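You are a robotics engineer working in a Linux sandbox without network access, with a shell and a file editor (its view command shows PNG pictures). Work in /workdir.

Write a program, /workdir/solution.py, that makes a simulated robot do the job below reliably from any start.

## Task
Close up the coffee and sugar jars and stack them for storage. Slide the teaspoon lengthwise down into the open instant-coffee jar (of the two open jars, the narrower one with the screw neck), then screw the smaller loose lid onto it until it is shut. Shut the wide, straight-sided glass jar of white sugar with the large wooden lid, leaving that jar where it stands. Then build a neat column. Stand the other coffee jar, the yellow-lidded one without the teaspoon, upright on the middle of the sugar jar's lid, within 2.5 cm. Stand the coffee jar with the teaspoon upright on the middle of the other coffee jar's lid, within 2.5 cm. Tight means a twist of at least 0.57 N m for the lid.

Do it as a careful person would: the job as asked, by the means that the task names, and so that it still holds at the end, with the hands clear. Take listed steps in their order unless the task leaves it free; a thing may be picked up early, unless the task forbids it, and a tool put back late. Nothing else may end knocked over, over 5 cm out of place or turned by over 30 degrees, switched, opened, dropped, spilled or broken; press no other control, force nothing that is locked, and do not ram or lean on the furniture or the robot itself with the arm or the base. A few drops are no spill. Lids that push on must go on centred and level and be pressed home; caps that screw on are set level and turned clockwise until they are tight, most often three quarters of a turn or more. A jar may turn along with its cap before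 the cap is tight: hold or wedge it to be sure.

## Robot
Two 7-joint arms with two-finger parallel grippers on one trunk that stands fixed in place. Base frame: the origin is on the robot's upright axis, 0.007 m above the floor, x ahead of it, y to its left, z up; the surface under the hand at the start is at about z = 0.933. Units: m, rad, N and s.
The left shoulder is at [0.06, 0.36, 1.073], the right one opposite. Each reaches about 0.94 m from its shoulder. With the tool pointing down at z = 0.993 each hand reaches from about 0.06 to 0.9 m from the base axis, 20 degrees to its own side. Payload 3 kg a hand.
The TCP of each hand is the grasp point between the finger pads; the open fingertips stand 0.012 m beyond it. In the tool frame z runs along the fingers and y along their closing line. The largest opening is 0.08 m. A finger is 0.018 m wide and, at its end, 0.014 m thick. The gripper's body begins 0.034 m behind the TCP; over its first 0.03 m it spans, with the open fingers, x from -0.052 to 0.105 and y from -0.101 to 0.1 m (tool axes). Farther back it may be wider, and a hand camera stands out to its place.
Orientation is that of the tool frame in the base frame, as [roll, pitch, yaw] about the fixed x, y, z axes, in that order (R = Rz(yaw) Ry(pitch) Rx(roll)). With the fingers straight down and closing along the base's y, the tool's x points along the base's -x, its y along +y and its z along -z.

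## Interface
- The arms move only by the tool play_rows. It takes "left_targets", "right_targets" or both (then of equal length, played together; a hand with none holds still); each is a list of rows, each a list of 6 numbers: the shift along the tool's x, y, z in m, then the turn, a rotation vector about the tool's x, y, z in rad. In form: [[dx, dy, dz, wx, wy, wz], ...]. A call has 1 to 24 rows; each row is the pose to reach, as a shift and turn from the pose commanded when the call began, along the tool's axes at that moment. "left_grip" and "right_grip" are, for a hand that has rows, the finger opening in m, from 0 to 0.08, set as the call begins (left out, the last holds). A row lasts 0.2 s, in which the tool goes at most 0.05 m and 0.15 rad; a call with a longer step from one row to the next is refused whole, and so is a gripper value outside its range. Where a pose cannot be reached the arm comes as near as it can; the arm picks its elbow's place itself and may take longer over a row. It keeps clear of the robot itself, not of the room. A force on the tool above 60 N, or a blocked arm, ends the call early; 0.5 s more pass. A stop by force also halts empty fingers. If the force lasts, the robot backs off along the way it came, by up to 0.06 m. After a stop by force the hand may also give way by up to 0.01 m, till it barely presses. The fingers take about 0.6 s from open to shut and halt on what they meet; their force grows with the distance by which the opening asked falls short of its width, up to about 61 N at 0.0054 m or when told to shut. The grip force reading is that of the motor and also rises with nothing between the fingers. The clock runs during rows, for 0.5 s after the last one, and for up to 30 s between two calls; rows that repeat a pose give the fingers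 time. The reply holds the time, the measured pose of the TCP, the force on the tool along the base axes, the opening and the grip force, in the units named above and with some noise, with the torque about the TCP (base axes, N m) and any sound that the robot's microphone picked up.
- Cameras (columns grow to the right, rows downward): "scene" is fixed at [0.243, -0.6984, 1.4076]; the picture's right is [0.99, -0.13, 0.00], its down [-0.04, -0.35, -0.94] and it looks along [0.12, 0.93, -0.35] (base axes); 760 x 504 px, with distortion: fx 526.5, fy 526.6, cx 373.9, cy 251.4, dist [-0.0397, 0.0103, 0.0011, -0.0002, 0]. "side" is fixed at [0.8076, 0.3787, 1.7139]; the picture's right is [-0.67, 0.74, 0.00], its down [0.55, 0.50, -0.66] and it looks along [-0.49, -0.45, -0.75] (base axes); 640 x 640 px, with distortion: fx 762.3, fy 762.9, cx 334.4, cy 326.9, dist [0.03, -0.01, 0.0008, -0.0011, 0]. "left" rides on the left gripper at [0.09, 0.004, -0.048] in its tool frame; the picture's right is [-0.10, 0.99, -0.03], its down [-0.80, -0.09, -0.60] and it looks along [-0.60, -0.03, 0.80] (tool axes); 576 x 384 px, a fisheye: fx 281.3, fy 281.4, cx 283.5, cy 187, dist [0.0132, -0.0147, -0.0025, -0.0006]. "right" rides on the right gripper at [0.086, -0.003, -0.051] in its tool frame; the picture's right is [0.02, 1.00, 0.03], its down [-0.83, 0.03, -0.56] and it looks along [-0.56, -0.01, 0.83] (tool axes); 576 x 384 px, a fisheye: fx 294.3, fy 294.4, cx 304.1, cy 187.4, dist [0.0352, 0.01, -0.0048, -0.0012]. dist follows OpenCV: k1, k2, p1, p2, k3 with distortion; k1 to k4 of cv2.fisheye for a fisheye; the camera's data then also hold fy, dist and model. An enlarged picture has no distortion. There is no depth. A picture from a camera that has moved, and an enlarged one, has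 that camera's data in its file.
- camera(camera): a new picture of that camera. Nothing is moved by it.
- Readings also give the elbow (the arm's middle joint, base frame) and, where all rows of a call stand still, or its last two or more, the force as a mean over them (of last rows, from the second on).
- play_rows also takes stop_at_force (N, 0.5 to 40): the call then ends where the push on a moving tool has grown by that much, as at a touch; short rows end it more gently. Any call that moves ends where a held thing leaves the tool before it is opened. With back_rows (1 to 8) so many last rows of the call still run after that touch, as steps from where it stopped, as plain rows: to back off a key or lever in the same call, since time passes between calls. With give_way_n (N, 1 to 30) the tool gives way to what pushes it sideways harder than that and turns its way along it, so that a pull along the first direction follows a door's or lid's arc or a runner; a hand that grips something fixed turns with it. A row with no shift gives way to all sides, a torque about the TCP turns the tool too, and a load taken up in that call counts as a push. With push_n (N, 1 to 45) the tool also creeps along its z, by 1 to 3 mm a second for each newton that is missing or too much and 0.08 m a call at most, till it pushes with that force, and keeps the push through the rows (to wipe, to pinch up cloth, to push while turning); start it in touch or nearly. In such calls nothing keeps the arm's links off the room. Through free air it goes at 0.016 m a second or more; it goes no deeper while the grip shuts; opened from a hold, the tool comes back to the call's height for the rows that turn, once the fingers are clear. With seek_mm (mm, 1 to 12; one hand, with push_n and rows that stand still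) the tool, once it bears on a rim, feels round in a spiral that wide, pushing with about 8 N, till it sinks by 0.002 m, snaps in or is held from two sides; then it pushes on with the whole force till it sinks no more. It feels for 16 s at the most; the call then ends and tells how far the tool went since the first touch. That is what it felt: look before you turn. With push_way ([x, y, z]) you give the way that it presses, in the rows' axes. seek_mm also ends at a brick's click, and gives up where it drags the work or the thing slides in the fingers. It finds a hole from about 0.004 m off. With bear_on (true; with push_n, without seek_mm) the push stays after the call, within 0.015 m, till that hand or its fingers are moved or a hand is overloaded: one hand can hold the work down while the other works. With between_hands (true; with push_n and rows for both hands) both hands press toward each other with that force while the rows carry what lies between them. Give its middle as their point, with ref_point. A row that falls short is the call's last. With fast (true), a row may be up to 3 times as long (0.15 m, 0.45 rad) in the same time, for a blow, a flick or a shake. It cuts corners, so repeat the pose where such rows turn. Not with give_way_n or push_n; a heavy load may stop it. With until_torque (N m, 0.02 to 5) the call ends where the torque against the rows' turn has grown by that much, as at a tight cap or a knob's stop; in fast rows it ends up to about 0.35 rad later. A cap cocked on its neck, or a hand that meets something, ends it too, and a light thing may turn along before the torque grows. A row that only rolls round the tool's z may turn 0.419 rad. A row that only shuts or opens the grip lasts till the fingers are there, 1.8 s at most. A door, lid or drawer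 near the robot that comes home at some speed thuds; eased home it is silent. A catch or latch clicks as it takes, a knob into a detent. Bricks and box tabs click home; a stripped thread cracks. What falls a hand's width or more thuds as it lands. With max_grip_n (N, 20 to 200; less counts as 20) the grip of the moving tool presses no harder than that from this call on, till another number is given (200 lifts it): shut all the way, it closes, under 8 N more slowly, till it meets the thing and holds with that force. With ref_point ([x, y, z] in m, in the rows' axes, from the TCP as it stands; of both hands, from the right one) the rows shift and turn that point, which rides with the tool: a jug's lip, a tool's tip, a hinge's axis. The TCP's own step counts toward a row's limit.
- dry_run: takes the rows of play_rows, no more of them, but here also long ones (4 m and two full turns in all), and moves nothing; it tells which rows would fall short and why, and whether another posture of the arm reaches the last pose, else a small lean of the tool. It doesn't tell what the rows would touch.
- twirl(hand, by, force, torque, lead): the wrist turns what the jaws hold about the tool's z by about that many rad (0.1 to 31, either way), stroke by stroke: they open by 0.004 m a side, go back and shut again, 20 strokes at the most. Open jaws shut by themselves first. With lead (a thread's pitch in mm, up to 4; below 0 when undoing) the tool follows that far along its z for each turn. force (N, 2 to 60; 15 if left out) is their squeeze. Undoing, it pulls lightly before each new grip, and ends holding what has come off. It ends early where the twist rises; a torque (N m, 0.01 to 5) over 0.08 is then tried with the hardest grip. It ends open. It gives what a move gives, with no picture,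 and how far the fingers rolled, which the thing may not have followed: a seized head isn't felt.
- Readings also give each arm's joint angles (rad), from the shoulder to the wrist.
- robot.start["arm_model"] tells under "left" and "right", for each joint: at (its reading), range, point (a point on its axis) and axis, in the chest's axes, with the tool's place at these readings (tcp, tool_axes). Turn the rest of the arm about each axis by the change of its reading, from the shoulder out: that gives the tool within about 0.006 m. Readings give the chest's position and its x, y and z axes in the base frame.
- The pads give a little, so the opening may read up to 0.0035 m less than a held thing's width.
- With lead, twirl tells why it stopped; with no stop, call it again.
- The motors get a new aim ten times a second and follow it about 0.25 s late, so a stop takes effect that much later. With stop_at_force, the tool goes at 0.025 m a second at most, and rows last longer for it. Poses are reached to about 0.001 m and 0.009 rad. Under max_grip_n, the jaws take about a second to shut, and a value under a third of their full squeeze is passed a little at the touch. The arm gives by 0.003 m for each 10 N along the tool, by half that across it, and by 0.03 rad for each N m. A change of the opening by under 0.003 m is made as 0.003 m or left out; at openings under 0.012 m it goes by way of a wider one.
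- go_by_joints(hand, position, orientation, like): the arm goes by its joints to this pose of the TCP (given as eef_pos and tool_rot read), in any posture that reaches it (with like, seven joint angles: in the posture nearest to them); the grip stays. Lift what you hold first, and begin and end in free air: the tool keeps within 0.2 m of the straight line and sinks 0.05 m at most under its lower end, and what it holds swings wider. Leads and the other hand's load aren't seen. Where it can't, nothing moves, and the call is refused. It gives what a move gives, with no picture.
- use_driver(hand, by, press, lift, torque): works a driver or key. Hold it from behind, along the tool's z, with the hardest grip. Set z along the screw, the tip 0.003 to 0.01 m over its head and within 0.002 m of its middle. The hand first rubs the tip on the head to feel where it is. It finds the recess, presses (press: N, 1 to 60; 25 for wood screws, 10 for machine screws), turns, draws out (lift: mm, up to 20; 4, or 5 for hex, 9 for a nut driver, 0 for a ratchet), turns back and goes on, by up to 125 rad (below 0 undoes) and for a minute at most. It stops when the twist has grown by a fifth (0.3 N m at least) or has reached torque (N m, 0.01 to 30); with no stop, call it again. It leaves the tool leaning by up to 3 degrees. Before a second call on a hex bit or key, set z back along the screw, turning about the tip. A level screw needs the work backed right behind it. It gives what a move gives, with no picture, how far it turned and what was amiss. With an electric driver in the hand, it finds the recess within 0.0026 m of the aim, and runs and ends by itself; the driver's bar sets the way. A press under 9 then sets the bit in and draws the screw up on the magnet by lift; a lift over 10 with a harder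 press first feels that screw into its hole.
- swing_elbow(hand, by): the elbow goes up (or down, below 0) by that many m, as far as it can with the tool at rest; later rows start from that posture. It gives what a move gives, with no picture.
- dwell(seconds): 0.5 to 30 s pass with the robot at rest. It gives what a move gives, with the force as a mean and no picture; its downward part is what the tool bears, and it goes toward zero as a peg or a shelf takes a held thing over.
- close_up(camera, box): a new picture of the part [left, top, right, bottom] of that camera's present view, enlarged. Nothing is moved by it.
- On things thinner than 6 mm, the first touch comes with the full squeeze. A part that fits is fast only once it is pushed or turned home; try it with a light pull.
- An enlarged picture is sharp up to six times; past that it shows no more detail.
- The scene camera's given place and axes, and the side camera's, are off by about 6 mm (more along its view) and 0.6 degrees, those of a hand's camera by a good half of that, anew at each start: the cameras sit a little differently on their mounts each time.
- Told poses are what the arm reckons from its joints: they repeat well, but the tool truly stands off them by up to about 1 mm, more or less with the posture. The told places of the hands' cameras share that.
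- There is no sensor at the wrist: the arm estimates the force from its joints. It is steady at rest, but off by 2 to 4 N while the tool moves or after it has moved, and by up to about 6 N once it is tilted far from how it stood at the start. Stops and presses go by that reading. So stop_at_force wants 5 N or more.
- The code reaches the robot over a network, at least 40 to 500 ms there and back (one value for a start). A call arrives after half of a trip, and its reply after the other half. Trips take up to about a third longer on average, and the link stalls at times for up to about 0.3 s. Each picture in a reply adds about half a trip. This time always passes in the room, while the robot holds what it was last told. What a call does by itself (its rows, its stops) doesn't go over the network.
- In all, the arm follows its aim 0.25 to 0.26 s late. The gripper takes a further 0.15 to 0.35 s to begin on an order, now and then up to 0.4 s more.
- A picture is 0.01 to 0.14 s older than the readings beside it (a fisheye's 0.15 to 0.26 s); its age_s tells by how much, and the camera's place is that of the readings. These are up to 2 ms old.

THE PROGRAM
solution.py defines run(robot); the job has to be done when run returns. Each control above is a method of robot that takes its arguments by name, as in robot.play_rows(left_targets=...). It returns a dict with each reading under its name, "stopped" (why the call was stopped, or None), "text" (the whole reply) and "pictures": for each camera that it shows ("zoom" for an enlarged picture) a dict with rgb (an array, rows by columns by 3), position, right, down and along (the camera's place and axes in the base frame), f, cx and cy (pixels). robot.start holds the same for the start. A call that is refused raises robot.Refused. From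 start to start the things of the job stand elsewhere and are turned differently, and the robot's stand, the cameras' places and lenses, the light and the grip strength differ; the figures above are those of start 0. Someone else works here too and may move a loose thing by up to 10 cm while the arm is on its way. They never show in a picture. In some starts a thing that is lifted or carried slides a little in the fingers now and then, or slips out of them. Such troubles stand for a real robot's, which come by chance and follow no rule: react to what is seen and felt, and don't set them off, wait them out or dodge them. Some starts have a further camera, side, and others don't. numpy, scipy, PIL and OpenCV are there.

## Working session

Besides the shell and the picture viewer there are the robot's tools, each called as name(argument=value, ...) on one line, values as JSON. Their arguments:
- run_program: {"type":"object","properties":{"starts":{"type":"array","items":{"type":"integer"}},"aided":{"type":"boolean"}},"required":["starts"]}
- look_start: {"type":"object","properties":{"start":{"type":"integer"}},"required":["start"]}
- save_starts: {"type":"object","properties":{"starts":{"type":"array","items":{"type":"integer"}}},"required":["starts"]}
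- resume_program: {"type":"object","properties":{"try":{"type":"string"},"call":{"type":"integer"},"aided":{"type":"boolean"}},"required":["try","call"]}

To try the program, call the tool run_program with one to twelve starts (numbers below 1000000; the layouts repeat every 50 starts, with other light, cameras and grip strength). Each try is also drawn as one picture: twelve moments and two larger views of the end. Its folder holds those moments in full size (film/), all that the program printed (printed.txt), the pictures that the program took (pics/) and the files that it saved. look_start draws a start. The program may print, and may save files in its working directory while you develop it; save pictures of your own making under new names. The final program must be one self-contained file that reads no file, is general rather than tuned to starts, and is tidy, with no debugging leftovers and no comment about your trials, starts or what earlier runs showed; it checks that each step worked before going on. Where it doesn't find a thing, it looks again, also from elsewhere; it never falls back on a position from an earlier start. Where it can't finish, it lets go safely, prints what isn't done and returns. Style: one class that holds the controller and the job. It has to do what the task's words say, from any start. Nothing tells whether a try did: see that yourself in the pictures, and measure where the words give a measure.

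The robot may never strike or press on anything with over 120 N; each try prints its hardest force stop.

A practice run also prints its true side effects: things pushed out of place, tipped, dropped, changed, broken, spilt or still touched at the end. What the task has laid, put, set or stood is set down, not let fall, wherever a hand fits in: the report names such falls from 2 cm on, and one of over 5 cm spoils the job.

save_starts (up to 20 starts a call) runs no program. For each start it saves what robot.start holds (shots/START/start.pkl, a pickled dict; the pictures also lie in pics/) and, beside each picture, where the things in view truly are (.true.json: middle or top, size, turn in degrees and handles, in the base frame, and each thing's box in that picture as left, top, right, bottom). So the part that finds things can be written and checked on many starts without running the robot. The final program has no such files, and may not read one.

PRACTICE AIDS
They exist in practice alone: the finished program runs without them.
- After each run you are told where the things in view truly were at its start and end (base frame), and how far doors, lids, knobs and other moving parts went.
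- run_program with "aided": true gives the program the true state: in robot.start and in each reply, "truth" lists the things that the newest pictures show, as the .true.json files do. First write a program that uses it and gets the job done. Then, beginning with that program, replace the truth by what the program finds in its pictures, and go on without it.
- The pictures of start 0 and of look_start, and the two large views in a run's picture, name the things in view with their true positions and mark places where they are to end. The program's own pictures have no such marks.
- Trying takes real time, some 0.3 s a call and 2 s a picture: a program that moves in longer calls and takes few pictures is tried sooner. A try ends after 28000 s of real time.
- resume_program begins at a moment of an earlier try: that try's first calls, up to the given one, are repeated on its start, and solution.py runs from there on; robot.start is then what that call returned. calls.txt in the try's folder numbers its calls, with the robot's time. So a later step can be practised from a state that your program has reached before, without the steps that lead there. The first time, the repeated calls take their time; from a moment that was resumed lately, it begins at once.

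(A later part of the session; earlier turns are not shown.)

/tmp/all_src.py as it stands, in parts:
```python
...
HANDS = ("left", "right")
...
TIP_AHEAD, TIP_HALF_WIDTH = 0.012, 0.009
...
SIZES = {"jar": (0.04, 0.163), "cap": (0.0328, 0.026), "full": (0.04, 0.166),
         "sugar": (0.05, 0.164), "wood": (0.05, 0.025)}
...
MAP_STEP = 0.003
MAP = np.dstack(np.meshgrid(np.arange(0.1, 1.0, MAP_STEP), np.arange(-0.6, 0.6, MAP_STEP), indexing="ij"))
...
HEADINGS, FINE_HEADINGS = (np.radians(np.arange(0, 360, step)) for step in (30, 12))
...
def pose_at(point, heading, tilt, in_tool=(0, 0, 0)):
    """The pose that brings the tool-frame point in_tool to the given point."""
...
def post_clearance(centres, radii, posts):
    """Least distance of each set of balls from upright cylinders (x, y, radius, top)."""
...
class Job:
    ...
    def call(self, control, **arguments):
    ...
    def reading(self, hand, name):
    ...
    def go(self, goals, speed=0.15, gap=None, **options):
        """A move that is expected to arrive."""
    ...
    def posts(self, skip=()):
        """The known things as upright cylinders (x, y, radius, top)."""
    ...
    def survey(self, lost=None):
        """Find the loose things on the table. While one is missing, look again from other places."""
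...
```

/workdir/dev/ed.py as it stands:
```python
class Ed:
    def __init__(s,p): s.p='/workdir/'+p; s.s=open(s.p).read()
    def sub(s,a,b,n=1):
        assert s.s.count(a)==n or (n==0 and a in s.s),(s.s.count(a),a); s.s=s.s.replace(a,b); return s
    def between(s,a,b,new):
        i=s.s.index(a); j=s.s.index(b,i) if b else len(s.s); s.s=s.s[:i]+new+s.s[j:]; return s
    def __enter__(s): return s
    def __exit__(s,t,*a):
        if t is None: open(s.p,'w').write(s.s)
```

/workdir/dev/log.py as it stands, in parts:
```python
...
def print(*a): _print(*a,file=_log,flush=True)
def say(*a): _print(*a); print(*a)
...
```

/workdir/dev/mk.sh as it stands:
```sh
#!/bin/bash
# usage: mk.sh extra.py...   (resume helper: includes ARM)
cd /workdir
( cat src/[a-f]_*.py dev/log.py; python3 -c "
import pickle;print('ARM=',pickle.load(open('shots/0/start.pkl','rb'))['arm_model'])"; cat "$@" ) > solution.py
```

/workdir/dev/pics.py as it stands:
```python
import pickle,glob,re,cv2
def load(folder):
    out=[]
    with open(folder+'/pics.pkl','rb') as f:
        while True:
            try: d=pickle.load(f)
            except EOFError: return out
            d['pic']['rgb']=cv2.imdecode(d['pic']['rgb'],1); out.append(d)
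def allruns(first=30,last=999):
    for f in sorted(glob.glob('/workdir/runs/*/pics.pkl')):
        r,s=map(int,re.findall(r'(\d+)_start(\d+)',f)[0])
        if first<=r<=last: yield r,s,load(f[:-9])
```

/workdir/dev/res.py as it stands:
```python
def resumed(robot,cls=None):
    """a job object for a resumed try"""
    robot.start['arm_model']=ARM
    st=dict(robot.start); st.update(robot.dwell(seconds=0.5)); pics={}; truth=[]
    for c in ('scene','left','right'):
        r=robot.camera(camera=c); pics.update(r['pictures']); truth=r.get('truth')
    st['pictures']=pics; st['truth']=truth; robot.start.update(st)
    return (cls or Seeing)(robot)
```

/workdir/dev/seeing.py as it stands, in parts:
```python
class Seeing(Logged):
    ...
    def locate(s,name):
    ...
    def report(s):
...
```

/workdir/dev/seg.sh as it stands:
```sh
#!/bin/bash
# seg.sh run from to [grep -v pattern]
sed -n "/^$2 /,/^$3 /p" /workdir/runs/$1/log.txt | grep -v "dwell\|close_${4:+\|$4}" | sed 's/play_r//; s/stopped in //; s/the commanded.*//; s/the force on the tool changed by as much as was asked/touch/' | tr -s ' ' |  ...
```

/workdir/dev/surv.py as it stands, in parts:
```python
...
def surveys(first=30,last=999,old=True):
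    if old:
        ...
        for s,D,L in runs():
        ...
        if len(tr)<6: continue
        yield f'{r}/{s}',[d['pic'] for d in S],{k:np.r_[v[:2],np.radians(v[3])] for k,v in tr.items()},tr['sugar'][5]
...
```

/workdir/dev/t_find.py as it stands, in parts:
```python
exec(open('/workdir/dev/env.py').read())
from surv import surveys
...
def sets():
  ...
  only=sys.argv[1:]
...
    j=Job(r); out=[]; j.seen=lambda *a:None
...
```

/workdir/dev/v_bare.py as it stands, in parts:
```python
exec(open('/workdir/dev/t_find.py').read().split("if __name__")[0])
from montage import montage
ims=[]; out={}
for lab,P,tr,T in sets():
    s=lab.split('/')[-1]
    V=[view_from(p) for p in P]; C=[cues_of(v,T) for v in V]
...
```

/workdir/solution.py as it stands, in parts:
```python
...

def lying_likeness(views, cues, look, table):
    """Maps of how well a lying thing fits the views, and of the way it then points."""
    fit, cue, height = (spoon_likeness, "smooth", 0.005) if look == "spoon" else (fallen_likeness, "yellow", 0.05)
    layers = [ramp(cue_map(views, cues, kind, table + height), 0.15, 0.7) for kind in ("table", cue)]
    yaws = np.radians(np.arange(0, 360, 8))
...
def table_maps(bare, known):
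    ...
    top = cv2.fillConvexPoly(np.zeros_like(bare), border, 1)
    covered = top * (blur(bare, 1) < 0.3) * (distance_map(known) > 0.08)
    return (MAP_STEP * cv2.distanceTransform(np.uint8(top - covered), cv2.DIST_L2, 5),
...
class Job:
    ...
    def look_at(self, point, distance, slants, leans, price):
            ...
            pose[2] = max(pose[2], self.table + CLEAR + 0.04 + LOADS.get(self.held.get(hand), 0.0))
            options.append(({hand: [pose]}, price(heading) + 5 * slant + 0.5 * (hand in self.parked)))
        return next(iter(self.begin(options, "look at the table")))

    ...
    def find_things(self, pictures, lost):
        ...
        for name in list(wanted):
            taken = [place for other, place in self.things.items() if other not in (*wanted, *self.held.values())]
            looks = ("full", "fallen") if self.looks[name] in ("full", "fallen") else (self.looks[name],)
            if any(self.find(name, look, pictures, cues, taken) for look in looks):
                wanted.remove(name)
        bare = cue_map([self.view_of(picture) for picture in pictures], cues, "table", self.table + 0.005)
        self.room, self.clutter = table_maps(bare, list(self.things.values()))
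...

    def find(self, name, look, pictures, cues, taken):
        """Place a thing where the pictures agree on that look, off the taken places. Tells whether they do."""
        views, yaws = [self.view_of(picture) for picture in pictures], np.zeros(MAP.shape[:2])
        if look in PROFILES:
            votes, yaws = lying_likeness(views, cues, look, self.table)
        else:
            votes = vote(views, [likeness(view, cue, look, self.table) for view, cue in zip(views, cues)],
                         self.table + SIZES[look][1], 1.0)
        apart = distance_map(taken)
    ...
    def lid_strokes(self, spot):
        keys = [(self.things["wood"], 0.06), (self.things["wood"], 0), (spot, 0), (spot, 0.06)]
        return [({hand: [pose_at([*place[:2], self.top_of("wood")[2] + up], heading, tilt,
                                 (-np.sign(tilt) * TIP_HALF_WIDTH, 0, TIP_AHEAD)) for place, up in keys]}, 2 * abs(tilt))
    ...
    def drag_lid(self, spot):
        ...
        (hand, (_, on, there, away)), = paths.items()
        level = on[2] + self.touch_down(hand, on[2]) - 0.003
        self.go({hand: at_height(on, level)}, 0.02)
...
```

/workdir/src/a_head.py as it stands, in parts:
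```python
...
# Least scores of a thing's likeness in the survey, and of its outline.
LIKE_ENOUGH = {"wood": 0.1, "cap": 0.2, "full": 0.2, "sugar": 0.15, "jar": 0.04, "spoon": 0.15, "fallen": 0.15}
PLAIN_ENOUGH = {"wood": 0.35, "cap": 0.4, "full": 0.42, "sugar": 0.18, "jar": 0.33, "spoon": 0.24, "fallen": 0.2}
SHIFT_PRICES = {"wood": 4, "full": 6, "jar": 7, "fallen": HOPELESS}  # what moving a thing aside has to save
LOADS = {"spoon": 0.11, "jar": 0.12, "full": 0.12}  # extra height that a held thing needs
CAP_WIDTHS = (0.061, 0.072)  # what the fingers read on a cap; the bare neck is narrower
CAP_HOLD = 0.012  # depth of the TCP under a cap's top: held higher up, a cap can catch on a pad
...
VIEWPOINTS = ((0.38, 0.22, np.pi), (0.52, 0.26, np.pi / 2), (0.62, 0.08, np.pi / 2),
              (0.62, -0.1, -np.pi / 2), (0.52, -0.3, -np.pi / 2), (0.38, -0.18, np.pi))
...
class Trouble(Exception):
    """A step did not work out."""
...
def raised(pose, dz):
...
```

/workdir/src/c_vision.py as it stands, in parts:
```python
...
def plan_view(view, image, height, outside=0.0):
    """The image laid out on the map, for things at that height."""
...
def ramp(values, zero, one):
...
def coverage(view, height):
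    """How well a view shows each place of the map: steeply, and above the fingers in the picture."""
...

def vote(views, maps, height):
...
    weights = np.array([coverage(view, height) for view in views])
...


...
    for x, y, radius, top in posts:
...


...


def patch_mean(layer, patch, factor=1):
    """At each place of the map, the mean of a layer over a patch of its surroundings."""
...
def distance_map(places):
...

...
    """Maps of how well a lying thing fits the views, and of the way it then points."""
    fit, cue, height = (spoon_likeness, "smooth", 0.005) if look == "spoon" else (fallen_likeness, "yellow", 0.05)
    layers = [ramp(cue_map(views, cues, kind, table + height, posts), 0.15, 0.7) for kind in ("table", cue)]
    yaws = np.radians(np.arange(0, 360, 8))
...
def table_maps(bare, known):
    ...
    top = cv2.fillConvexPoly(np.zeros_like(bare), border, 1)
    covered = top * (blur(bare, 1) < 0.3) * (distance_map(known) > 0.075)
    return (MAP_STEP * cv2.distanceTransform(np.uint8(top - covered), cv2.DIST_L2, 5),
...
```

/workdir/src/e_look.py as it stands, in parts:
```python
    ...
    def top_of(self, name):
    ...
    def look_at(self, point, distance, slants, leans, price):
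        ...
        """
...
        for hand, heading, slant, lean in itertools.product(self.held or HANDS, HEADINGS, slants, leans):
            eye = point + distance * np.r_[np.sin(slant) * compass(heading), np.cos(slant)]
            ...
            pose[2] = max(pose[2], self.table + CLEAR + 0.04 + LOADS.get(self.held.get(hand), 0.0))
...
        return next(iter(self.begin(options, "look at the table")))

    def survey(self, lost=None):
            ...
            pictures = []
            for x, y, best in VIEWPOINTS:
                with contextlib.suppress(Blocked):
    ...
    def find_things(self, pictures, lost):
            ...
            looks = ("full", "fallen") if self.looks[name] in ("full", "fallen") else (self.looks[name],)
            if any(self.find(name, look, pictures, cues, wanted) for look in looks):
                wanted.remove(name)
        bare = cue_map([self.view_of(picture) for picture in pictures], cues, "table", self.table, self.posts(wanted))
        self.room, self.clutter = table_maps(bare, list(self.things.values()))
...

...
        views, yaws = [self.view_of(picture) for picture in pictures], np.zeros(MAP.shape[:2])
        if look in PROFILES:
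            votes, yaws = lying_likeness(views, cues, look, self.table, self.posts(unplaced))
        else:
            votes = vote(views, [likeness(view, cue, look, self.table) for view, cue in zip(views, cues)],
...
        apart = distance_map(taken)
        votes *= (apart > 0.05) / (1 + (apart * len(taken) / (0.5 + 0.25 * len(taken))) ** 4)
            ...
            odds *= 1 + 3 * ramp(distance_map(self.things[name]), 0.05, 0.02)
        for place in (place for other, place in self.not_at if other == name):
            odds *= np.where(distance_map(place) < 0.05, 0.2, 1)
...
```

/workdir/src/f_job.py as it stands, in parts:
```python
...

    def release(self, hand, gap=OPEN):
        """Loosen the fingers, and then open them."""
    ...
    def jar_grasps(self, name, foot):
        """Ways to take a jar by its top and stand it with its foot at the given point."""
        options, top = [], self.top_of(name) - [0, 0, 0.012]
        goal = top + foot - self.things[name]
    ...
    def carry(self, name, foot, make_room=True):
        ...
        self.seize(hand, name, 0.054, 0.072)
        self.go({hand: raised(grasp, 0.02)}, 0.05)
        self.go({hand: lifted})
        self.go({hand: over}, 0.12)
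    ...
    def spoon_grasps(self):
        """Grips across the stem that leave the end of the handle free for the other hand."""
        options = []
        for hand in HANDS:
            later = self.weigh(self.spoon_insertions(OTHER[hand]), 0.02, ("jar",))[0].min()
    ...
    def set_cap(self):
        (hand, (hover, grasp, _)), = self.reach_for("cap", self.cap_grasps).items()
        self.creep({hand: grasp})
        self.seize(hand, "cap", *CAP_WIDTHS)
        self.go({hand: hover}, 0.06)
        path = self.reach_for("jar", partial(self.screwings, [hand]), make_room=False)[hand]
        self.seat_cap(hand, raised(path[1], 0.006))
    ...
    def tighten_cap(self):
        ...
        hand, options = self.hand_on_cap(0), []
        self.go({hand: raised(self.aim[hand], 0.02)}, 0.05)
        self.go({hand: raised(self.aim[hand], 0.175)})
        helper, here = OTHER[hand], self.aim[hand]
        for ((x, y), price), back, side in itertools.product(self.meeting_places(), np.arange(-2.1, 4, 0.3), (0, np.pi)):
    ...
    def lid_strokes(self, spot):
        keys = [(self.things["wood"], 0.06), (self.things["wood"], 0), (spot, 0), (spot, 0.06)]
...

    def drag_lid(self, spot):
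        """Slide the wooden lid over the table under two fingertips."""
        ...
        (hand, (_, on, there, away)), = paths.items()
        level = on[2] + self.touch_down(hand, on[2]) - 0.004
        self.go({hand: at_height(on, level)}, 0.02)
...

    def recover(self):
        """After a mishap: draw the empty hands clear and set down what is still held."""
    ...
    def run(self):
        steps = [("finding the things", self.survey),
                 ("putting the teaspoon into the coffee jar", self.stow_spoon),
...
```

View /workdir/view/a.jpg

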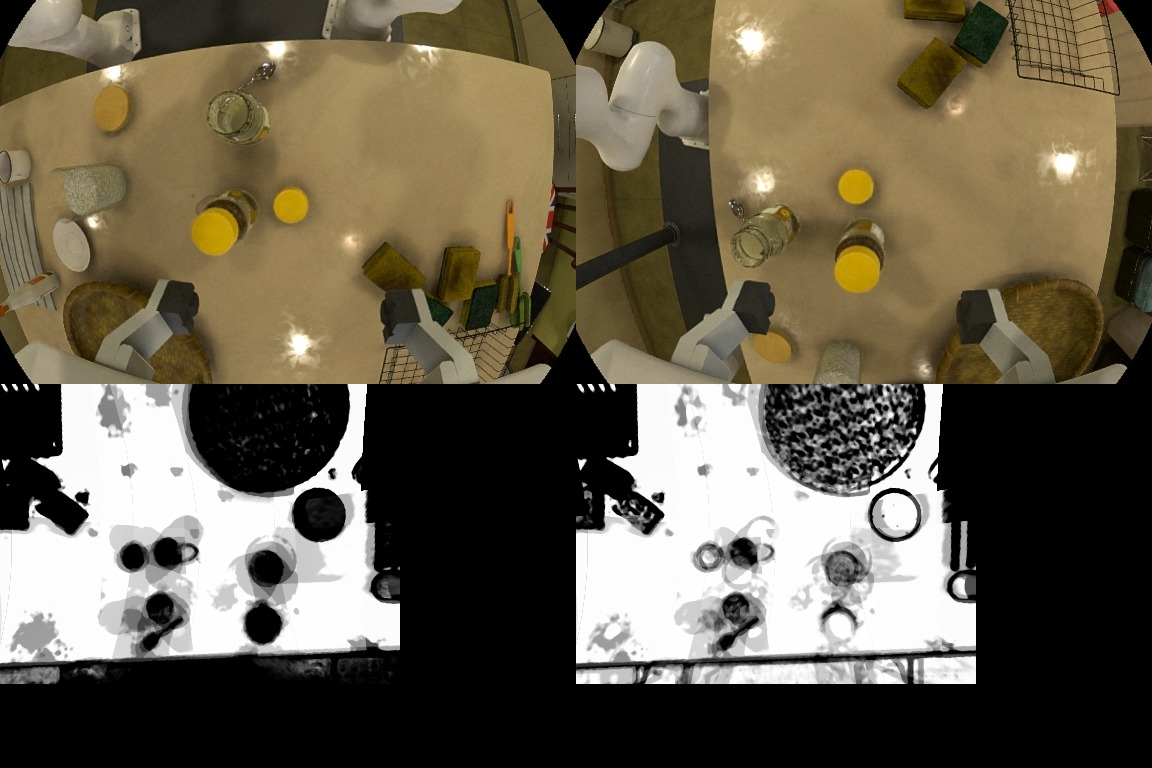

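```bash
cd /workdir && cat > /tmp/e.py <<'EOF'
import sys; sys.path.insert(0,'/workdir/dev')
from ed import Ed
with Ed('src/c_vision.py') as e:
    e.between('def vote(','def patch_mean','''def vote(views, maps, height):
    """The mean of the views' maps by their coverage, marked down where few of them show a place."""
    weights = np.array([coverage(view, height) for view in views])
    return (weights * maps).sum(0) / (weights.sum(0) + 1)


def hidden(eye, height, posts):
    """The places of the map, at that height, that upright cylinders hide from an eye."""
    shadow = np.zeros(MAP.shape[:2], np.uint8)
    for x, y, radius, top in posts:
        for scale in np.linspace(1, (eye[2] - height) / max(eye[2] - top, 0.1), 12):
            row, column = (eye[:2] + scale * ([x, y] - eye[:2]) - MAP[0, 0]) / MAP_STEP
            cv2.circle(shadow, (round(column), round(row)), round(scale * (radius + 0.005) / MAP_STEP), 1, -1)
    return shadow > 0


def cue_map(views, cues, cue, height, posts):
    """A cue as all views together show it. What the posts hide from all of them passes for bare table."""
    unseen = np.array([hidden(view["eye"], height, posts) for view in views])
    weights = np.where(unseen, 0.02, 1) * [coverage(view, height) for view in views]
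    maps = np.where(unseen, cue != "yellow", [plan_view(view, its[cue], height) for view, its in zip(views, cues)])
    return np.float32((weights * maps).sum(0) / (weights.sum(0) + 0.001))


''')
    e.sub('def lying_likeness(views, cues, look, table):','def lying_likeness(views, cues, look, table, posts):')
    e.sub('cue_map(views, cues, kind, table + height), 0.15','cue_map(views, cues, kind, table + height, posts), 0.15')
    e.sub('(distance_map(known) > 0.08)','(distance_map(known) > 0.075)')
with Ed('src/e_look.py') as e:
    e.sub('''            taken = [place for other, place in self.things.items() if other not in (*wanted, *self.held.values())]
''','')
    e.sub('self.find(name, look, pictures, cues, taken) for','self.find(name, look, pictures, cues, wanted) for')
    e.sub('''cues, "table", self.table + 0.005)''','''cues, "table", self.table, self.posts(wanted))''')
    e.sub('''    def find(self, name, look, pictures, cues, taken):
        """Place a thing where the pictures agree on that look, off the taken places. Tells whether they do."""
''','''    def find(self, name, look, pictures, cues, unplaced):
        """Place a thing where the pictures agree on that look, near the others. Tells whether they do."""
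        taken = [place for other, place in self.things.items() if other not in (*unplaced, *self.held.values())]
''')
    e.sub('lying_likeness(views, cues, look, self.table)','lying_likeness(views, cues, look, self.table, self.posts(unplaced))')
    e.sub('''self.table + SIZES[look][1], 1.0)''','''self.table + SIZES[look][1])''')
    e.sub('''        options = []
        for hand, heading, slant, lean''','''        options, posts = [], [post for post in self.posts() if np.linalg.norm(post[:2] - point[:2]) > 0.04]
        for hand, heading, slant, lean''')
    e.sub('''            options.append(({hand: [pose]}, price(heading) + 5 * slant + 0.5 * (hand in self.parked)))
''','''            blocked = ramp(post_clearance(np.linspace(point, eye, 9)[None, 3:], 0, posts)[0], 0.07, 0)
            options.append(({hand: [pose]}, price(heading) + 5 * slant + 8 * blocked + 0.5 * (hand in self.parked)))
''')
with Ed('src/f_job.py') as e:
    e.between('        return [({hand: [pose_at([*place[:2], self.top_of("wood")[2] + up]','    def drag_lid','''        return [({hand: [pose_at(place + [0, 0, SIZES["wood"][1] + up], heading, 0, (-aside, 0, TIP_AHEAD))
                         for place, up in keys]}, 30 * aside)
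                for hand, heading, aside in itertools.product(HANDS, FINE_HEADINGS, (0, 0.02))]

''')
    e.sub('self.touch_down(hand, on[2]) - 0.003','self.touch_down(hand, on[2]) - 0.004')
with Ed('dev/surv.py') as e:
    e.sub("tr['sugar'][5]\n","""tr['sugar'][5]
        if (r,s)==(38,27):
            for k in (1,2):
                S=[d for d in D if d['tag']=='survey'][6*k:][:6]; tr=S[-1]['tr']
                yield f'{r}/{s}m{k}',[d['pic'] for d in S],{k:np.r_[v[:2],np.radians(v[3])] for k,v in tr.items()},tr['sugar'][5]
""")
with Ed('dev/t_find.py') as e:
    e.sub("for lab,P,tr,T in sets():\n    if only and lab.split('/')[-1] not in only: continue","for i,(lab,P,tr,T) in enumerate(sets()):\n    if only and lab.split('/')[-1] not in only and only!=['ab'[i%2]]: continue")
EOF
python3 /tmp/e.py; export OMP_NUM_THREADS=1; time (python3 dev/t_find.py a > /tmp/a.txt 2>&1 & python3 dev/t_find.py b > /tmp/b.txt 2>&1; wait); cat /tmp/a.txt /tmp/b.txt | grep -v "^ *o" | sort | tr -s ' '; cat /tmp/a.txt /tmp/b.txt | grep "^ *o" | grep '!' | tr -s ' '
```

```text
 31/0 wo 34/7 ca 60/12 fu 69/4 su 39/23 ja 17/3 sp 97/25 xy 7 T -0.5 sd 2.5
 31/4 wo 39/6 ca 54/16 fu 53/3 su 47/16 ja 16/3 sp 93/22 xy 8 T -0.0 sd 2.6
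 31/6 wo 27/10 ca 66/11 fu 48/1 su 48/18 ja 11/2 sp 82/25 xy 2 T -3.7 sd 2.6
 32/7 wo 28/7 ca 59/11 fu 69/2 su 47/13 ja 16/3 sp 94/25 xy 4 T 1.8 sd 2.4
 32/8 wo 34/11 ca 67/10 fu 72/2 su 46/18 ja 12/3 sp 66/38 xy 3 T -0.0 sd 2.4
 32/9 wo 34/9 ca 59/14 fu 61/3 su 44/13 ja 12/3 sp 91/27 xy 5 T -1.2 sd 2.7
 30/11 wo 36/5 ca 40/16 fu 62/4 su 29/21 ! ja 21/4 sp 64/17 xy 7 T -0.7 sd 3.6
 30/18 wo 27/14 ca 58/14 fu 72/2 su 40/16 ja 6/3 ! sp 95/24 xy 4 T 3.2 sd 2.6
 30/35 wo 33/17 ca 67/11 fu 56/6 su 36/18 ja 10/4 sp 95/15 xy 3 T 0.6 sd 2.4
 32/10 wo 29/10 ca 57/11 fu 67/11 su 48/18 ja 15/3 sp 94/18 xy 3 T 0.2 sd 2.4
 36/12 wo 27/13 ca 56/13 fu 61/2 su 44/24 ja 14/4 sp 85/33 xy 3 T 6.8 sd 3.0
 36/13 wo 42/9 ca 57/15 fu 60/4 su 34/20 ja 16/5 sp 94/23 xy 8 T 6.3 sd 2.6
 36/14 wo 33/8 ca 66/11 fu 65/2 su 49/23 ja 21/2 sp 81/21 xy 2 T -5.2 sd 2.4
 36/15 wo 36/10 ca 69/13 fu 73/4 su 49/9 ja 14/6 sp 98/36 xy 4 T -2.2 sd 2.4
 36/16 wo 27/10 ca 61/13 fu 58/4 su 49/12 ja 14/5 sp 94/18 xy 1 T 2.0 sd 2.5
 36/17 wo 35/8 ca 65/11 fu 62/1 su 44/8 ja 14/5 sp 71/39 xy 4 T -3.5 sd 2.6
 36/19 wo 28/5 ca 66/11 fu 72/2 su 31/9 ja 13/4 sp 82/17 xy 3 T -1.0 sd 2.4
 38/20 wo 30/5 ca 69/19 fu 68/5 su 37/10 ja 14/7 sp 70/20 xy 3 T -2.6 sd 2.5
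 38/21 wo 30/10 ca 58/15 fu 61/1 su 45/13 ja 14/3 sp 93/24 xy 4 T 3.2 sd 2.8
 38/22 wo 20/6 ca 66/11 fu 67/1 su 47/16 ja 19/5 sp 57/32 xy 10 T 2.1 sd 2.4
 38/23 wo 36/9 ca 64/8 fu 54/3 su 50/16 ja 11/3 sp 90/28 xy 4 T 0.3 sd 2.4
 38/24 wo 36/8 ca 61/13 fu 59/2 su 49/23 ja 22/5 sp 51/20 xy 2 T -0.7 sd 2.7
 38/25 wo 26/8 ca 58/11 fu 65/11 su 40/14 ja 18/3 sp 94/22 xy 3 T -1.8 sd 2.4
 38/26 wo 36/7 ca 69/16 fu 66/3 su 39/11 ja 24/5 sp 98/26 xy 4 T -1.0 sd 2.4
 38/27 wo 31/5 ca 60/11 fu 72/4 su 53/11 ja 17/4 sp 70/19 xy 10 T -0.2 sd 2.4
 38/28 wo 28/9 ca 68/11 fu 62/5 su 47/10 ja 6/2 ! sp 94/19 xy 3 T -5.0 sd 2.5
38/27m1 wo 32/5 ca 60/11 fu 65/3 su 51/11 ja 15/5 sp 87/18 xy 4 T 0.5 sd 2.4
38/27m2 wo 31/5 ca 59/11 fu 71/4 su 52/11 ja 16/4 sp 82/21 xy 8 T -0.1 sd 2.4
 o0 wo 34/5 ca 54/16 fu 59/1 su 35/23 ! ja 16/5 sp 98/25 xy 4 T 3.7 sd 4.5
 o13 wo 41/10 ca 40/16 fu 44/3 su 27/17 ! ja 13/4 sp 91/14 xy 6 T -1.5 sd 5.7
 o18 wo 27/13 ca 52/16 fu 65/1 su 44/16 ja 7/6 ! sp 93/34 xy 3 T 3.9 sd 5.7
real	1m39.911s
user	3m14.729s
sys	0m2.373s
```

```bash
cd /workdir && sed -i 's/"jar": 0.04, "spoon": 0.15/"jar": 0.025, "spoon": 0.15/' src/a_head.py; dev/seg.sh 032_start10 138 146 spoon; echo; head -30 runs/033_start10/log.txt | grep -v spoon | tr -s ' ' | cut -c1-150 | tail -14; head -3 runs/033_start10/calls.txt | cut -c1-200; sed -n '142,146p' runs/032_start10/calls.txt | cut -c1-120
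```

```text
138 246s r [0.3091 0.2047 1.0821] h-97 t-0 F[-0.9 -1.2 8.7] Tz 0.01 g 0.0645 
 ~ jar [0.309 0.205 1.011] yaw -19 tilt 0 z [0.93 1.093] in r [-0. 0. 71.]
 ~ cap [0.309 0.205 1.083] yaw -126 tilt 0 z [1.07 1.097] in r [-0. 0. -1.]
139 251s r [0.3101 0.2036 1.082 ] h-205 t-0 F[ 1.1 -3.8 12. ] Tz -0.02 g 0.0645 
 ~ jar [0.31 0.204 1.011] yaw -127 tilt 0 z [0.93 1.093] in r [ 1. 0. 71.]
 ~ cap [0.31 0.204 1.083] yaw 126 tilt 0 z [1.07 1.097] in r [ 0. 0. -1.]
140 252s r [0.3091 0.2036 1.0823] h-205 t-0 F[ 1.2 -2.1 2.6] Tz -0.05 g 0.0645 
 ~ jar [0.309 0.204 1.012] yaw -127 tilt 0 z [0.93 1.093] in r [ 0. 0. 70.]
 ~ cap [0.309 0.204 1.084] yaw 126 tilt 0 z [1.07 1.097] in r [ 0. 0. -2.]
sunk 0.0032000000000000917
141 254s r [0.3089 0.204 1.1026] h-206 t0 F[ 0.7 -1.8 -2.7] Tz -0.09 g 0.0645 
 ~ jar [0.309 0.205 1.032] yaw -127 tilt 0 z [0.95 1.114] in r [ 0. 1. 71.]
 ~ cap [0.309 0.204 1.104] yaw 126 tilt 0 z [1.091 1.117] in r [-0. 0. -1.]
142 255s r [0.3083 0.2034 1.2375] h-205 t-0 F[-1.2 -1.3 1.4] Tz -0.06 g 0.0549 STOP row 6 (right hand): the held thing left the tool; 
 ~ jar [0.331 0.323 0.972] yaw 163 tilt 91 z [0.915 1.029]
 ~ cap [0.351 0.392 0.971] yaw 165 tilt 91 z [0.927 1.016]
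Trouble 142 while tightening the cap: a move ended early (row 6 (right hand): the held thing left the tool; 
 plan put the open coffee jar down: best 0.00 ok 14/25 cpu 12
143 257s r [0.3084 0.2038 1.2808] h-205 t0 F[-0.4 0.3 0. ] Tz 0.03 g 0.0 
 ~ jar [0.271 0.339 0.969] yaw 164 tilt 90 z [0.912 1.026]
 ~ cap [0.291 0.408 0.969] yaw -16 tilt 90 z [0.924 1.014]
144 258s r [0.3093 0.204 1.2807] h-205 t0 F[-0.6 0.3 -0.1] Tz 0.01 g 0.0 
 ~ jar [0.269 0.34 0.969] yaw 165 tilt 90 z [0.912 1.026]
 ~ cap [0.288 0.409 0.968] yaw -16 tilt 90 z [0.924 1.013]
145 262s r [0.3094 0.2044 1.1105] h-205 t0 F[ 0.5 -0.4 1.2] Tz 0.07 g 0.0 
 ~ cap [0.289 0.409 0.968] yaw -16 tilt 90 z [0.924 1.013]
146 266s r [0.3096 0.2044 1.0734] h-205 t0 F[-0.3 -0.6 2.4] Tz 0.17 g 0.0 

 ~ cap [0.31 0.204 1.103] yaw 126 tilt 0 z [1.09 1.116] in r [-0. -0. -2.]
 3 heard: thud
3 260s play_r r [0.3088 0.2048 1.2354] h154 t-0 F[-1.8 -0.1 1.7] Tz -0.01 g 0.0364 STOP stopped in row 6 (right hand): the held thing left the tool; t
 ~ jar [0.357 0.05 0.969] yaw 156 tilt 90 z [0.919 1.019]
 ~ cap [ 0.327 -0.016 0.969] yaw -25 tilt 90 z [0.936 1.002]
stopped in row 6 (right hand): the held thing left the tool; the commanded pose is now the measured one 1.2354
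[ 0.357 0.05 0.969 156. 90. 0.919 1.019] [ 0.487 -0.04 1.011 36. 0. 0.93 1.093]
4 261s dwell 
 ~ jar [0.359 0.049 0.969] yaw 156 tilt 90 z [0.92 1.018]
 ~ cap [ 0.329 -0.016 0.968] yaw -25 tilt 90 z [0.935 1.002]
[ 0.359 0.049 0.969 156. 90. 0.92 1.018] [ 0.487 -0.04 1.011 36. 0. 0.93 1.093]
5 263s dwell 
[ 0.359 0.049 0.969 156. 90. 0.919 1.018] [ 0.487 -0.04 1.011 36. 0. 0.93 1.093]
6 265s dwell 
1 1.8 s go_by_joints
2 3.4 s go_by_joints
3 4.6 s dwell
142 255.3 s play_rows
143 257.0 s play_rows
144 257.9 s play_rows
145 261.9 s play_rows
146 265.5 s play_rows
```

```bash
cd /workdir && cat > dev/r9.py <<'EOF'
class Late(Seeing):
    def take_stock(s): pass
    def stow_spoon(s): pass
    def set_cap(s): pass
    def screw_cap(s): pass
def run(robot):
    j=resumed(robot,Late); j.call('camera',camera='side'); j.call('camera',camera='scene')
    j.table=j.tr['sugar'][5]; j.doubt[12,12]=0.0006**2
    if j.tr['full'][4]>45: j.tr['full'],j.tr['jar']=j.tr['jar'],j.tr['full']
    del j.looks['spoon'],j.looks['cap']; j.looks['jar']='full'
    for k in ('wood','full','sugar'): j.place(k,np.r_[j.tr[k][:2],j.table])
    j.place('jar',[0.309,0.204,j.table])
    say({k:v[:5].round(3).tolist() for k,v in j.tr.items() if k in('jar','full')})
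    j.run(); j.report()
EOF
cat > /tmp/e.py <<'EOF'
import sys; sys.path.insert(0,'/workdir/dev')
from ed import Ed
with Ed('src/f_job.py') as e:
    e.sub('("finding the things", self.survey)','("finding the things", self.take_stock)')
    e.sub('''    def recover(self):''','''    def take_stock(self):
        """Find all things, and make sure of the two glass jars before a hand goes down among them."""
        self.survey()
        self.locate("sugar")
        self.locate("jar")

    def recover(self):''')
EOF
python3 /tmp/e.py; dev/mk.sh dev/seeing.py dev/res.py dev/r9.py
```

```text
(no output)
```

resume_program(try="032_start10", call=144, aided=true)

```text
start 10: the program ran to its end; ended at 941 s after 341 calls; force stops 0; side effects: coffee jar/cap was dropped, not set down; coffee jar was dropped, not set down; picture: runs/039_start10/film.png
truly, at the start (base frame, m): teaspoon middle [0.34, 0.041, 0.937], turned 138.0 degrees; coffee jar top [0.31, 0.204, 0.934], turned 37.0 degrees; coffee jar middle [0.31, 0.204, 1.011], turned 37.0 degrees; glass storage jar middle [0.362, -0.267, 1.012], turned 98.0 degrees; coffee jar middle [0.487, -0.04, 1.011], turned 36.0 degrees; lid middle [0.249, -0.128, 0.943], turned -91.0 degrees; lid middle [0.487, -0.04, 1.083], turned 36.0 degrees; lid middle [0.446, 0.268, 0.943], turned -87.0 degrees
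truly, at the end (base frame, m): coffee jar top [0.362, -0.267, 1.113], turned 87.0 degrees; coffee jar middle [0.362, -0.267, 1.191], turned 87.0 degrees; glass storage jar middle [0.363, -0.267, 1.012], turned 97.0 degrees; coffee jar middle [0.36, -0.268, 1.357], turned -110.0 degrees; lid middle [0.362, -0.267, 1.097], turned -90.0 degrees; lid middle [0.36, -0.268, 1.429], turned -110.0 degrees; lid middle [0.362, -0.267, 1.263], turned -20.0 degrees; enamel mug middle [0.305, -0.537, 0.97], turned -115.0 degrees
truly, parts that move: spray bottle trigger turns from 0 (shut) to 20 (open) degrees: -0 at the start, -0 to -0 on the way, -0 at the end
{'full': [0.487, -0.04, 1.011, 36.0, 0.0]}
  drag 108 [0.32 0.02]
   200 heard: thud, thud
Trouble 200 while standing the full coffee jar on the sugar jar: a move ended early (stopped in row 9 (right hand): the held thing left the tool; the commanded pose is now the measured one)
  survey 236 6 jafu 0.20/0.10 jafa 0.74/0.32 fu 0.42/0.09 []
  moved 255 jar [  22. -302.   -1.] yaw -21 tilt 0 hands [0.39, 0.31]
  moved 256 jar [  21. -281.    1.] yaw -19 tilt 0 hands [0.67, 0.29]
  slide 295 jar l [ -52.    0. -101.] tilt 0 h 0.18
  slide 296 jar l [-85.   0. -89.] tilt 0 h 0.18
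  slide 297 jar l [-119.   -0.  -61.] tilt 0 h 0.18
  slide 298 jar l [-4.  1. -5.] tilt 0 h 0.18
  slide 318 jar r [-250.    1.  250.] tilt 0 h 0.18
  slide 319 jar r [ 120. -348.  120.] tilt 0 h 0.18
  moved 319 full [-170. -348.    0.] yaw 0 tilt 0 hands [0.45, 0.4]
  slide 321 jar r [ 13.  -0. -13.] tilt 0 h 0.18
  slide 322 jar r [ 5. -0. -5.] tilt 0 h 0.18
The job is done.
END 337 caught True wood [-1, 0, 85] full [-2, -1, 260] jar [2, 1, -166] cap [0, 0, 72] spoon [-94, 599, -247] cpu 55
```

```bash
cd /workdir && grep -n "raise the" runs/039_start10/log.txt | head; awk '/raise the/{c++} c==1' runs/039_start10/log.txt | head -48 | grep -v "spoon\|~ cap\|dwell" | sed 's/play_r//; s/stopped in //; s/the commanded.*//; s/the force on the tool changed by as much as was asked/touch/' | tr -s ' ' | cut -c1-150; echo ...; dev/seg.sh 039_start10 196 202 spoon; grep "survey\|errs" runs/039_start10/log.txt | cut -c1-170
```

```text
76:  plan raise the open coffee jar: best 9.04 ok 3/8 cpu 8
520:  plan raise the open coffee jar: best 0.22 ok 4/8 cpu 52
 plan raise the open coffee jar: best 9.04 ok 3/8 cpu 8
40 326s go_by_ l [0.2889 0.4108 1.2298] h254 t58 F[-0.6 1.7 0.9] Tz 0.16 g 0.0135 
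41 328s l [0.2888 0.4107 1.2299] h254 t58 F[-0.9 2.1 0.9] Tz 0.16 g 0.0801 
42 331s l [0.2888 0.4101 1.0496] h254 t58 F[-0.4 2.3 -0.1] Tz 0.28 g 0.0801 
43 336s l [0.2891 0.4108 0.9698] h254 t58 F[-0.5 1.2 1.6] Tz 0.26 g 0.0801 
44 337s l [0.289 0.4108 0.9699] h254 t58 F[-0.6 1. 1.5] Tz 0.22 g 0.0655 
45 340s l [0.2869 0.4048 1.0283] h254 t35 F[-1.3 1.8 -4.2] Tz 0.03 g 0.0655 
46 344s l [0.2828 0.3895 1.0725] h254 t13 F[-0.6 1.6 -4.1] Tz 0.01 g 0.0655 
47 347s l [0.2769 0.3666 1.0944] h254 t-9 F[-0.5 0. -3. ] Tz 0.16 g 0.0655 
48 350s l [0.2687 0.3393 1.0913] h254 t-32 F[-1. 0.4 -2.6] Tz 0.04 g 0.0655 
 ~ jar [0.27 0.34 1.018] yaw 120 tilt 1 z [0.936 1.1 ] in l [38. -1. 63.]
49 352s l [0.2686 0.3396 1.0854] h254 t-32 F[ 0.4 0.2 -1.2] Tz 0.04 g 0.0655 STOP row 8 (left hand): touch; 
 ~ jar [0.27 0.341 1.012] yaw 120 tilt 1 z [0.93 1.094] in l [37. -1. 63.]
50 353s l [0.2687 0.3396 1.0854] h254 t-32 F[0.3 0.2 2. ] Tz 0.04 g 0.0705 
 ~ jar [0.271 0.34 1.011] yaw 120 tilt 0 z [0.93 1.093] in l [38. -2. 64.]
51 354s l [0.2687 0.3396 1.0854] h254 t-32 F[0.2 0.2 1.9] Tz 0.04 g 0.0801 
52 357s l [0.2601 0.3091 1.1728] h254 t-32 F[-0.3 -0.5 -0.1] Tz -0.16 g 0.0801 
53 358s l [0.2599 0.3089 1.2305] h254 t-32 F[-0.9 0.1 1.3] Tz -0.08 g 0.0801 
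 plan look at the table: best 0.67 ok 117/192 cpu 9
54 360s go_by_ l [0.2708 0.4017 1.2477] h270 t10 F[-1.1 -0.2 1.1] Tz 0.09 g 0.0801 
56 0s close_ 
 fit jar [0.9 0.2 0. ] q 0.71
 plan look at the table: best 0.79 ok 116/192 cpu 9
57 366s go_by_ l [0.2684 0.2816 1.2475] h450 t10 F[-1.5 -0.1 0.4] Tz -0.05 g 0.0801 
59 0s close_ 
 fit jar [ 1.3 -1.5 0. ] q 0.71
 located jar -0.4 0.7 0.2
 plan reach the open coffee jar: best 1.89 ok 30/60 cpu 10
60 373s go_by_ l [0.271 0.3408 1.2301] h-60 t0 F[-0.5 -0.3 0.8] Tz -0.01 g 0.0801 
61 373s l [0.2709 0.3408 1.2301] h300 t0 F[-0.8 -0.3 0.9] Tz 0.0 g 0.0801 
62 374s l [0.2709 0.3411 1.2265] h300 t0 F[-0.5 -1. 1. ] Tz 0.17 g 0.0801 
64 0s close_ 
 fit jar [-0.2 0. 0. ] q 0.74
 there? 64 jar True [-0.2 0. 0. ] q 0.74 true err -0.4 0.7 0.2
65 378s l [0.2706 0.3409 1.134 ] h300 t0 F[-0.6 0.5 0.7] Tz -0.08 g 0.0801 
66 381s l [0.271 0.3407 1.0815] h300 t0 F[-1.5 0.3 -0.4] Tz 0.05 g 0.0801 
67 383s l [0.2707 0.3406 1.0815] h300 t0 F[-1.7 0.3 -0.2] Tz 0.03 g 0.065 
 ~ jar [0.271 0.341 1.011] yaw 120 tilt 0 z [0.93 1.093] in l [-0. -1. 70.]
...
 fit full [0. 0. 0.] q 0.71
 there? 196 full True [0. 0. 0.] q 0.71 true err 0.2 0.2 0.4
197 655s r [ 0.487 -0.0395 1.0867] h300 t0 F[ 0.1 -1.4 2.6] Tz 0.36 g 0.0798 
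198 657s r [ 0.4868 -0.0395 1.0867] h300 t0 F[ 0.1 -1.3 2.7] Tz 0.31 g 0.0655 
199 659s r [ 0.4869 -0.0398 1.1073] h300 t0 F[-0.3 -2.6 3. ] Tz 0.0 g 0.0629 
 ~ full [ 0.487 -0.041 1.012] yaw 39 tilt 1 z [0.93 1.094] in r [ 1. 0. 95.]
 200 heard: thud, thud
200 661s r [ 0.4866 -0.0391 1.286 ] h300 t-0 F[ 1.2 -0.7 1.4] Tz 0.12 g 0.0341 STOP row 9 (right hand): the held thing left the tool; 
 ~ full [ 0.561 -0.003 0.971] yaw -105 tilt 91 z [0.928 1.014]
Trouble 200 while standing the full coffee jar on the sugar jar: a move ended early (row 9 (right hand): the held thing left the tool; 
 ~ full [0.529 0.081 0.97 ] yaw -70 tilt 90 z [0.914 1.026]
202 666s r [ 0.4862 -0.0399 1.3458] h300 t-0 F[-0.2 -0.8 0.3] Tz 0.01 g 0.0 
  survey 31 6 wo 0.28/0.08 fu 0.72/0.12 su 0.46/0.12 jafu 0.12/0.11 jafa 0.27/0.20 []
    errs wood -0.1 1.0 0.1 | full 0.2 0.4 0.1 | sugar 2.0 3.0 0.0 | jar ?
  survey 236 6 jafu 0.20/0.10 jafa 0.74/0.32 fu 0.42/0.09 []
    errs wood -0.6 0.1 1.1 | full -210.3 236.9 16.3 | sugar -0.5 -0.0 0.3 | jar 216.0 -239.0 0.2
  survey 236 6 jafu 0.20/0.10 jafa 0.74/0.32 fu 0.42/0.09 []
```

View /workdir/runs/039_start10/film.png

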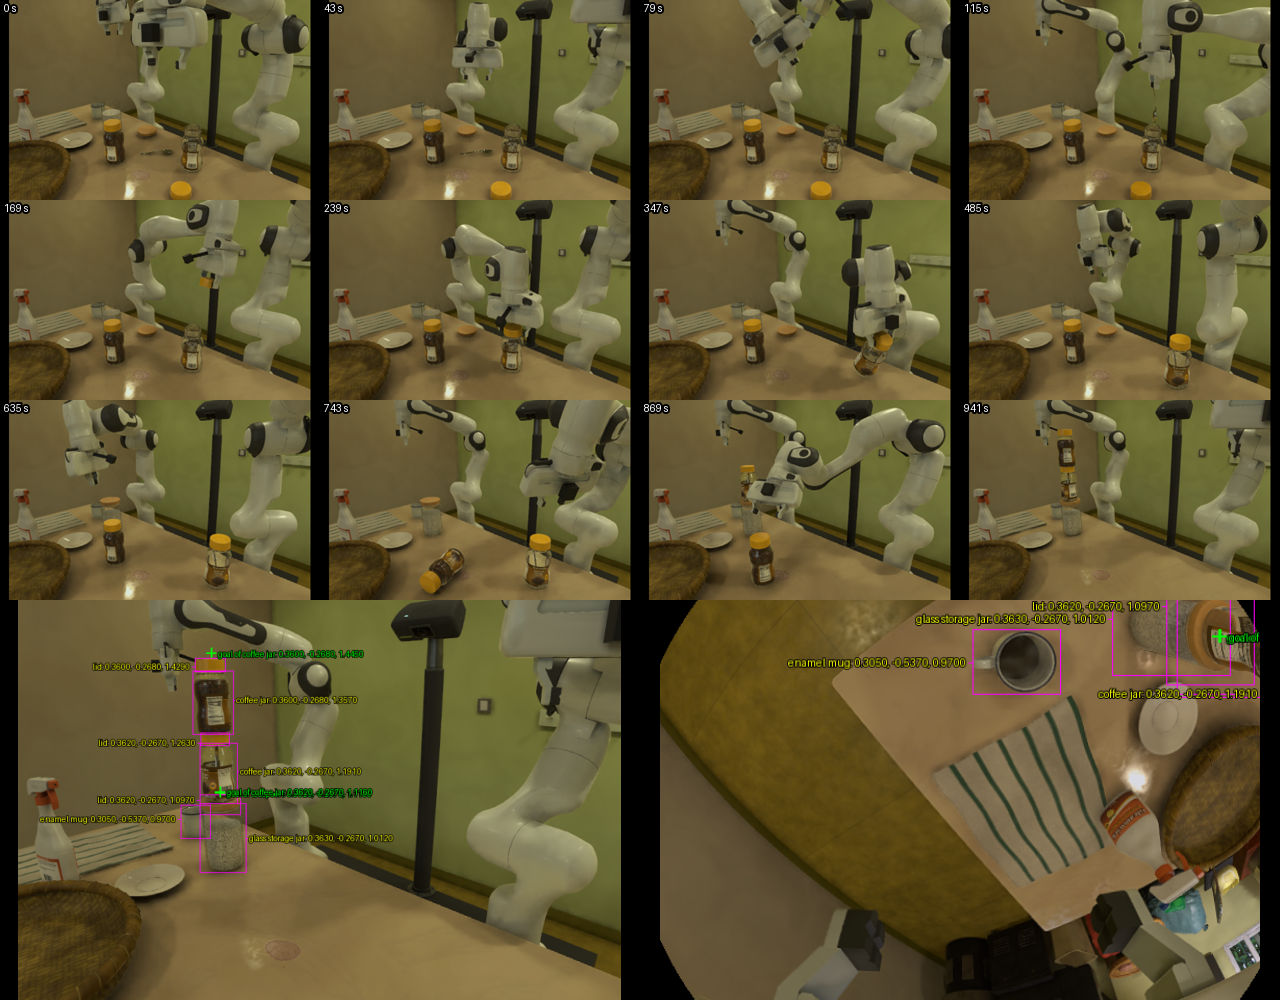

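```bash
cd /workdir && cat > /tmp/e.py <<'EOF'
import sys; sys.path.insert(0,'/workdir/dev')
from ed import Ed
with Ed('src/f_job.py') as e:
    e.sub('''    def release(self''','''    def lift(self, hand):
        """Raise what a hand has seized a little, and set it back if it has slid to the fingertips."""
        start, width = self.aim[hand], self.reading(hand, "finger_gap")
        self.go({hand: raised(start, 0.035)}, 0.05)
        if abs(self.reading(hand, "finger_gap") - width) > 0.0012:
            self.touch_down(hand, start[2], 0.035)
            self.release(hand)
            raise Trouble(f"the {hand} hand has lost its firm hold")

    def release(self''')
    e.sub('''        self.go({hand: raised(grasp, 0.02)}, 0.05)
''','''        self.lift(hand)
''')
    e.sub('''        self.go({hand: raised(self.aim[hand], 0.02)}, 0.05)
        self.go({hand: raised(self.aim[hand], 0.175)})
''','''        self.lift(hand)
        self.go({hand: raised(self.aim[hand], 0.16)})
''')
    e.sub('''        (hand, (hover, grasp, _)), = self.reach_for("cap", self.cap_grasps).items()''','''        (hand, (_, grasp, _)), = self.reach_for("cap", self.cap_grasps).items()''')
    e.sub('''*CAP_WIDTHS)
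        self.go({hand: hover}, 0.06)
''','''*CAP_WIDTHS)
        self.lift(hand)
''')
    e.sub('self.top_of(name) - [0, 0, 0.012]','self.top_of(name) - [0, 0, CAP_HOLD + 0.004]')
with Ed('src/e_look.py') as e:
    e.sub('''            for x, y, best in VIEWPOINTS:''','''            for x, y, best in VIEWPOINTS + (((*self.things[lost][:2], np.pi),) if lost else ()):''')
    e.between('        apart = distance_map(taken)','        for place in (place','''        among = distance_map(list(self.things.values())) * len(self.things) / (0.5 + 0.25 * len(self.things))
        votes *= (distance_map(taken) > 0.05) / (1 + among ** 4)
        odds = votes * (votes > LIKE_ENOUGH[look])
        if name in self.things:
            moved = distance_map(self.things[name])
            odds *= 1 + ramp(moved, 0.3, 0.1) + 4 * ramp(moved, 0.05, 0.02)
''')
with Ed('src/a_head.py') as e:
    e.sub('"full": 6, "jar": 7,','"full": 6, "jar": 10,')
EOF
python3 /tmp/e.py
python3 - <<'EOF'
import re,glob
out=[]
for run in sorted(glob.glob('/workdir/runs/03[2-8]_*/log.txt')):
    L=open(run).read().split('\n'); a=b=None; g=''
    for l in L:
        if 'spoon in hand' in l: a=b=re.findall(r'-?\d+',l); last=None
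        elif a and '~ spoon' in l and ' in ' in l: b=re.findall(r'-?\d+',l.split(' in ')[-1])
        elif a and re.match(r'\d+ ',l) and ' g ' in l: g=l.split(' g ')[-1].split()[0]
        elif a and 'there?' in l: break
    if a: out.append(f"{run.split('/')[3][1:].replace('_start','/')} {','.join(a)} > {','.join(b)} g{g[3:]}")
print(' | '.join(out))
EOF
python3 dev/v_tags.py taken 4 300 038_start11 038_start15 038_start16 038_start20 038_start25 038_start28 038_start22 038_start24; cat dev/v_tags.py
```

```text
32/10 -1,-0,65 > -1,0,65 g086 | 32/4 -1,0,62 > 4,-0,62 g085 | 32/6 -3,0,65 > -3,0,65 g086 | 32/7 2,-1,66 > -5,0,67 g085 | 32/8 -2,-0,65 > -2,0,66 g085 | 32/9 -2,0,65 > -2,0,65 g084 | 35/0 2,-9,69 > 2,-10,69 g017 | 35/10 -2,0,65 > -4,-0,65 g086 | 36/11 -2,0,67 > -1,0,67 g085 | 36/12 1,-1,66 > 1,-1,67 g08 | 36/13 -1,0,67 > -1,-1,67 g086 | 36/14 -2,-0,67 > -2,0,66 g087 | 36/15 -2,-0,66 > -2,-0,66 g084 | 36/17 -3,-0,65 > -2,-0,66 g086 | 36/19 -2,-1,67 > -3,-1,67 g084 | 38/11 -2,-1,67 > -1,0,66 g085 | 38/15 -2,-0,65 > -2,-0,65 g085 | 38/16 -0,0,62 > -1,-0,62 g085 | 38/20 -3,-1,63 > -1,0,66 g086 | 38/21 -1,-0,66 > -1,-0,66 g085 | 38/22 2,-0,65 > 3,0,65 g085 | 38/23 -2,1,67 > -4,-0,67 g085 | 38/24 -0,-0,65 > -0,1,64 g086 | 38/25 -0,-3,67 > -1,-3,66 g076 | 38/26 2,0,66 > 3,0,66 g085 | 38/28 1,-1,64 > -5,0,65 g086
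exec(open('/workdir/dev/env.py').read())
from pics import load
from montage import montage
ims=[]; tags=sys.argv[1].split(','); cols=int(sys.argv[2]); H=int(sys.argv[3])
for f in sys.argv[4:]:
    for d in load(f):
        if d['tag'] in tags or f"{d['tag']}:{d['name']}" in tags or str(d['n']) in tags:
            im=d['pic']['rgb'][:,:,::-1]
            if im.shape[1]>im.shape[0]*1.2 and H>0: im=im[:,96:480]
            im=cv2.resize(im,None,fx=abs(H)/im.shape[0],fy=abs(H)/im.shape[0],interpolation=cv2.INTER_AREA)
            cv2.putText(im,f"{f.split('start')[1]} {d['n']} {d['tag'][:7]}",(2,14),0,0.5,(255,0,0),1); ims.append(im)
cv2.imwrite('view/a.jpg',montage(ims,cols),[1,90])Traceback (most recent call last):
  File "/workdir/dev/v_tags.py", line 6, in <module>
    for d in load(f):
             ~~~~^^^
  File "/workdir/dev/pics.py", line 4, in load
    with open(folder+'/pics.pkl','rb') as f:
         ~~~~^^^^^^^^^^^^^^^^^^^^^^^^^
FileNotFoundError: [Errno 2] No such file or directory: '038_start11/pics.pkl'
```

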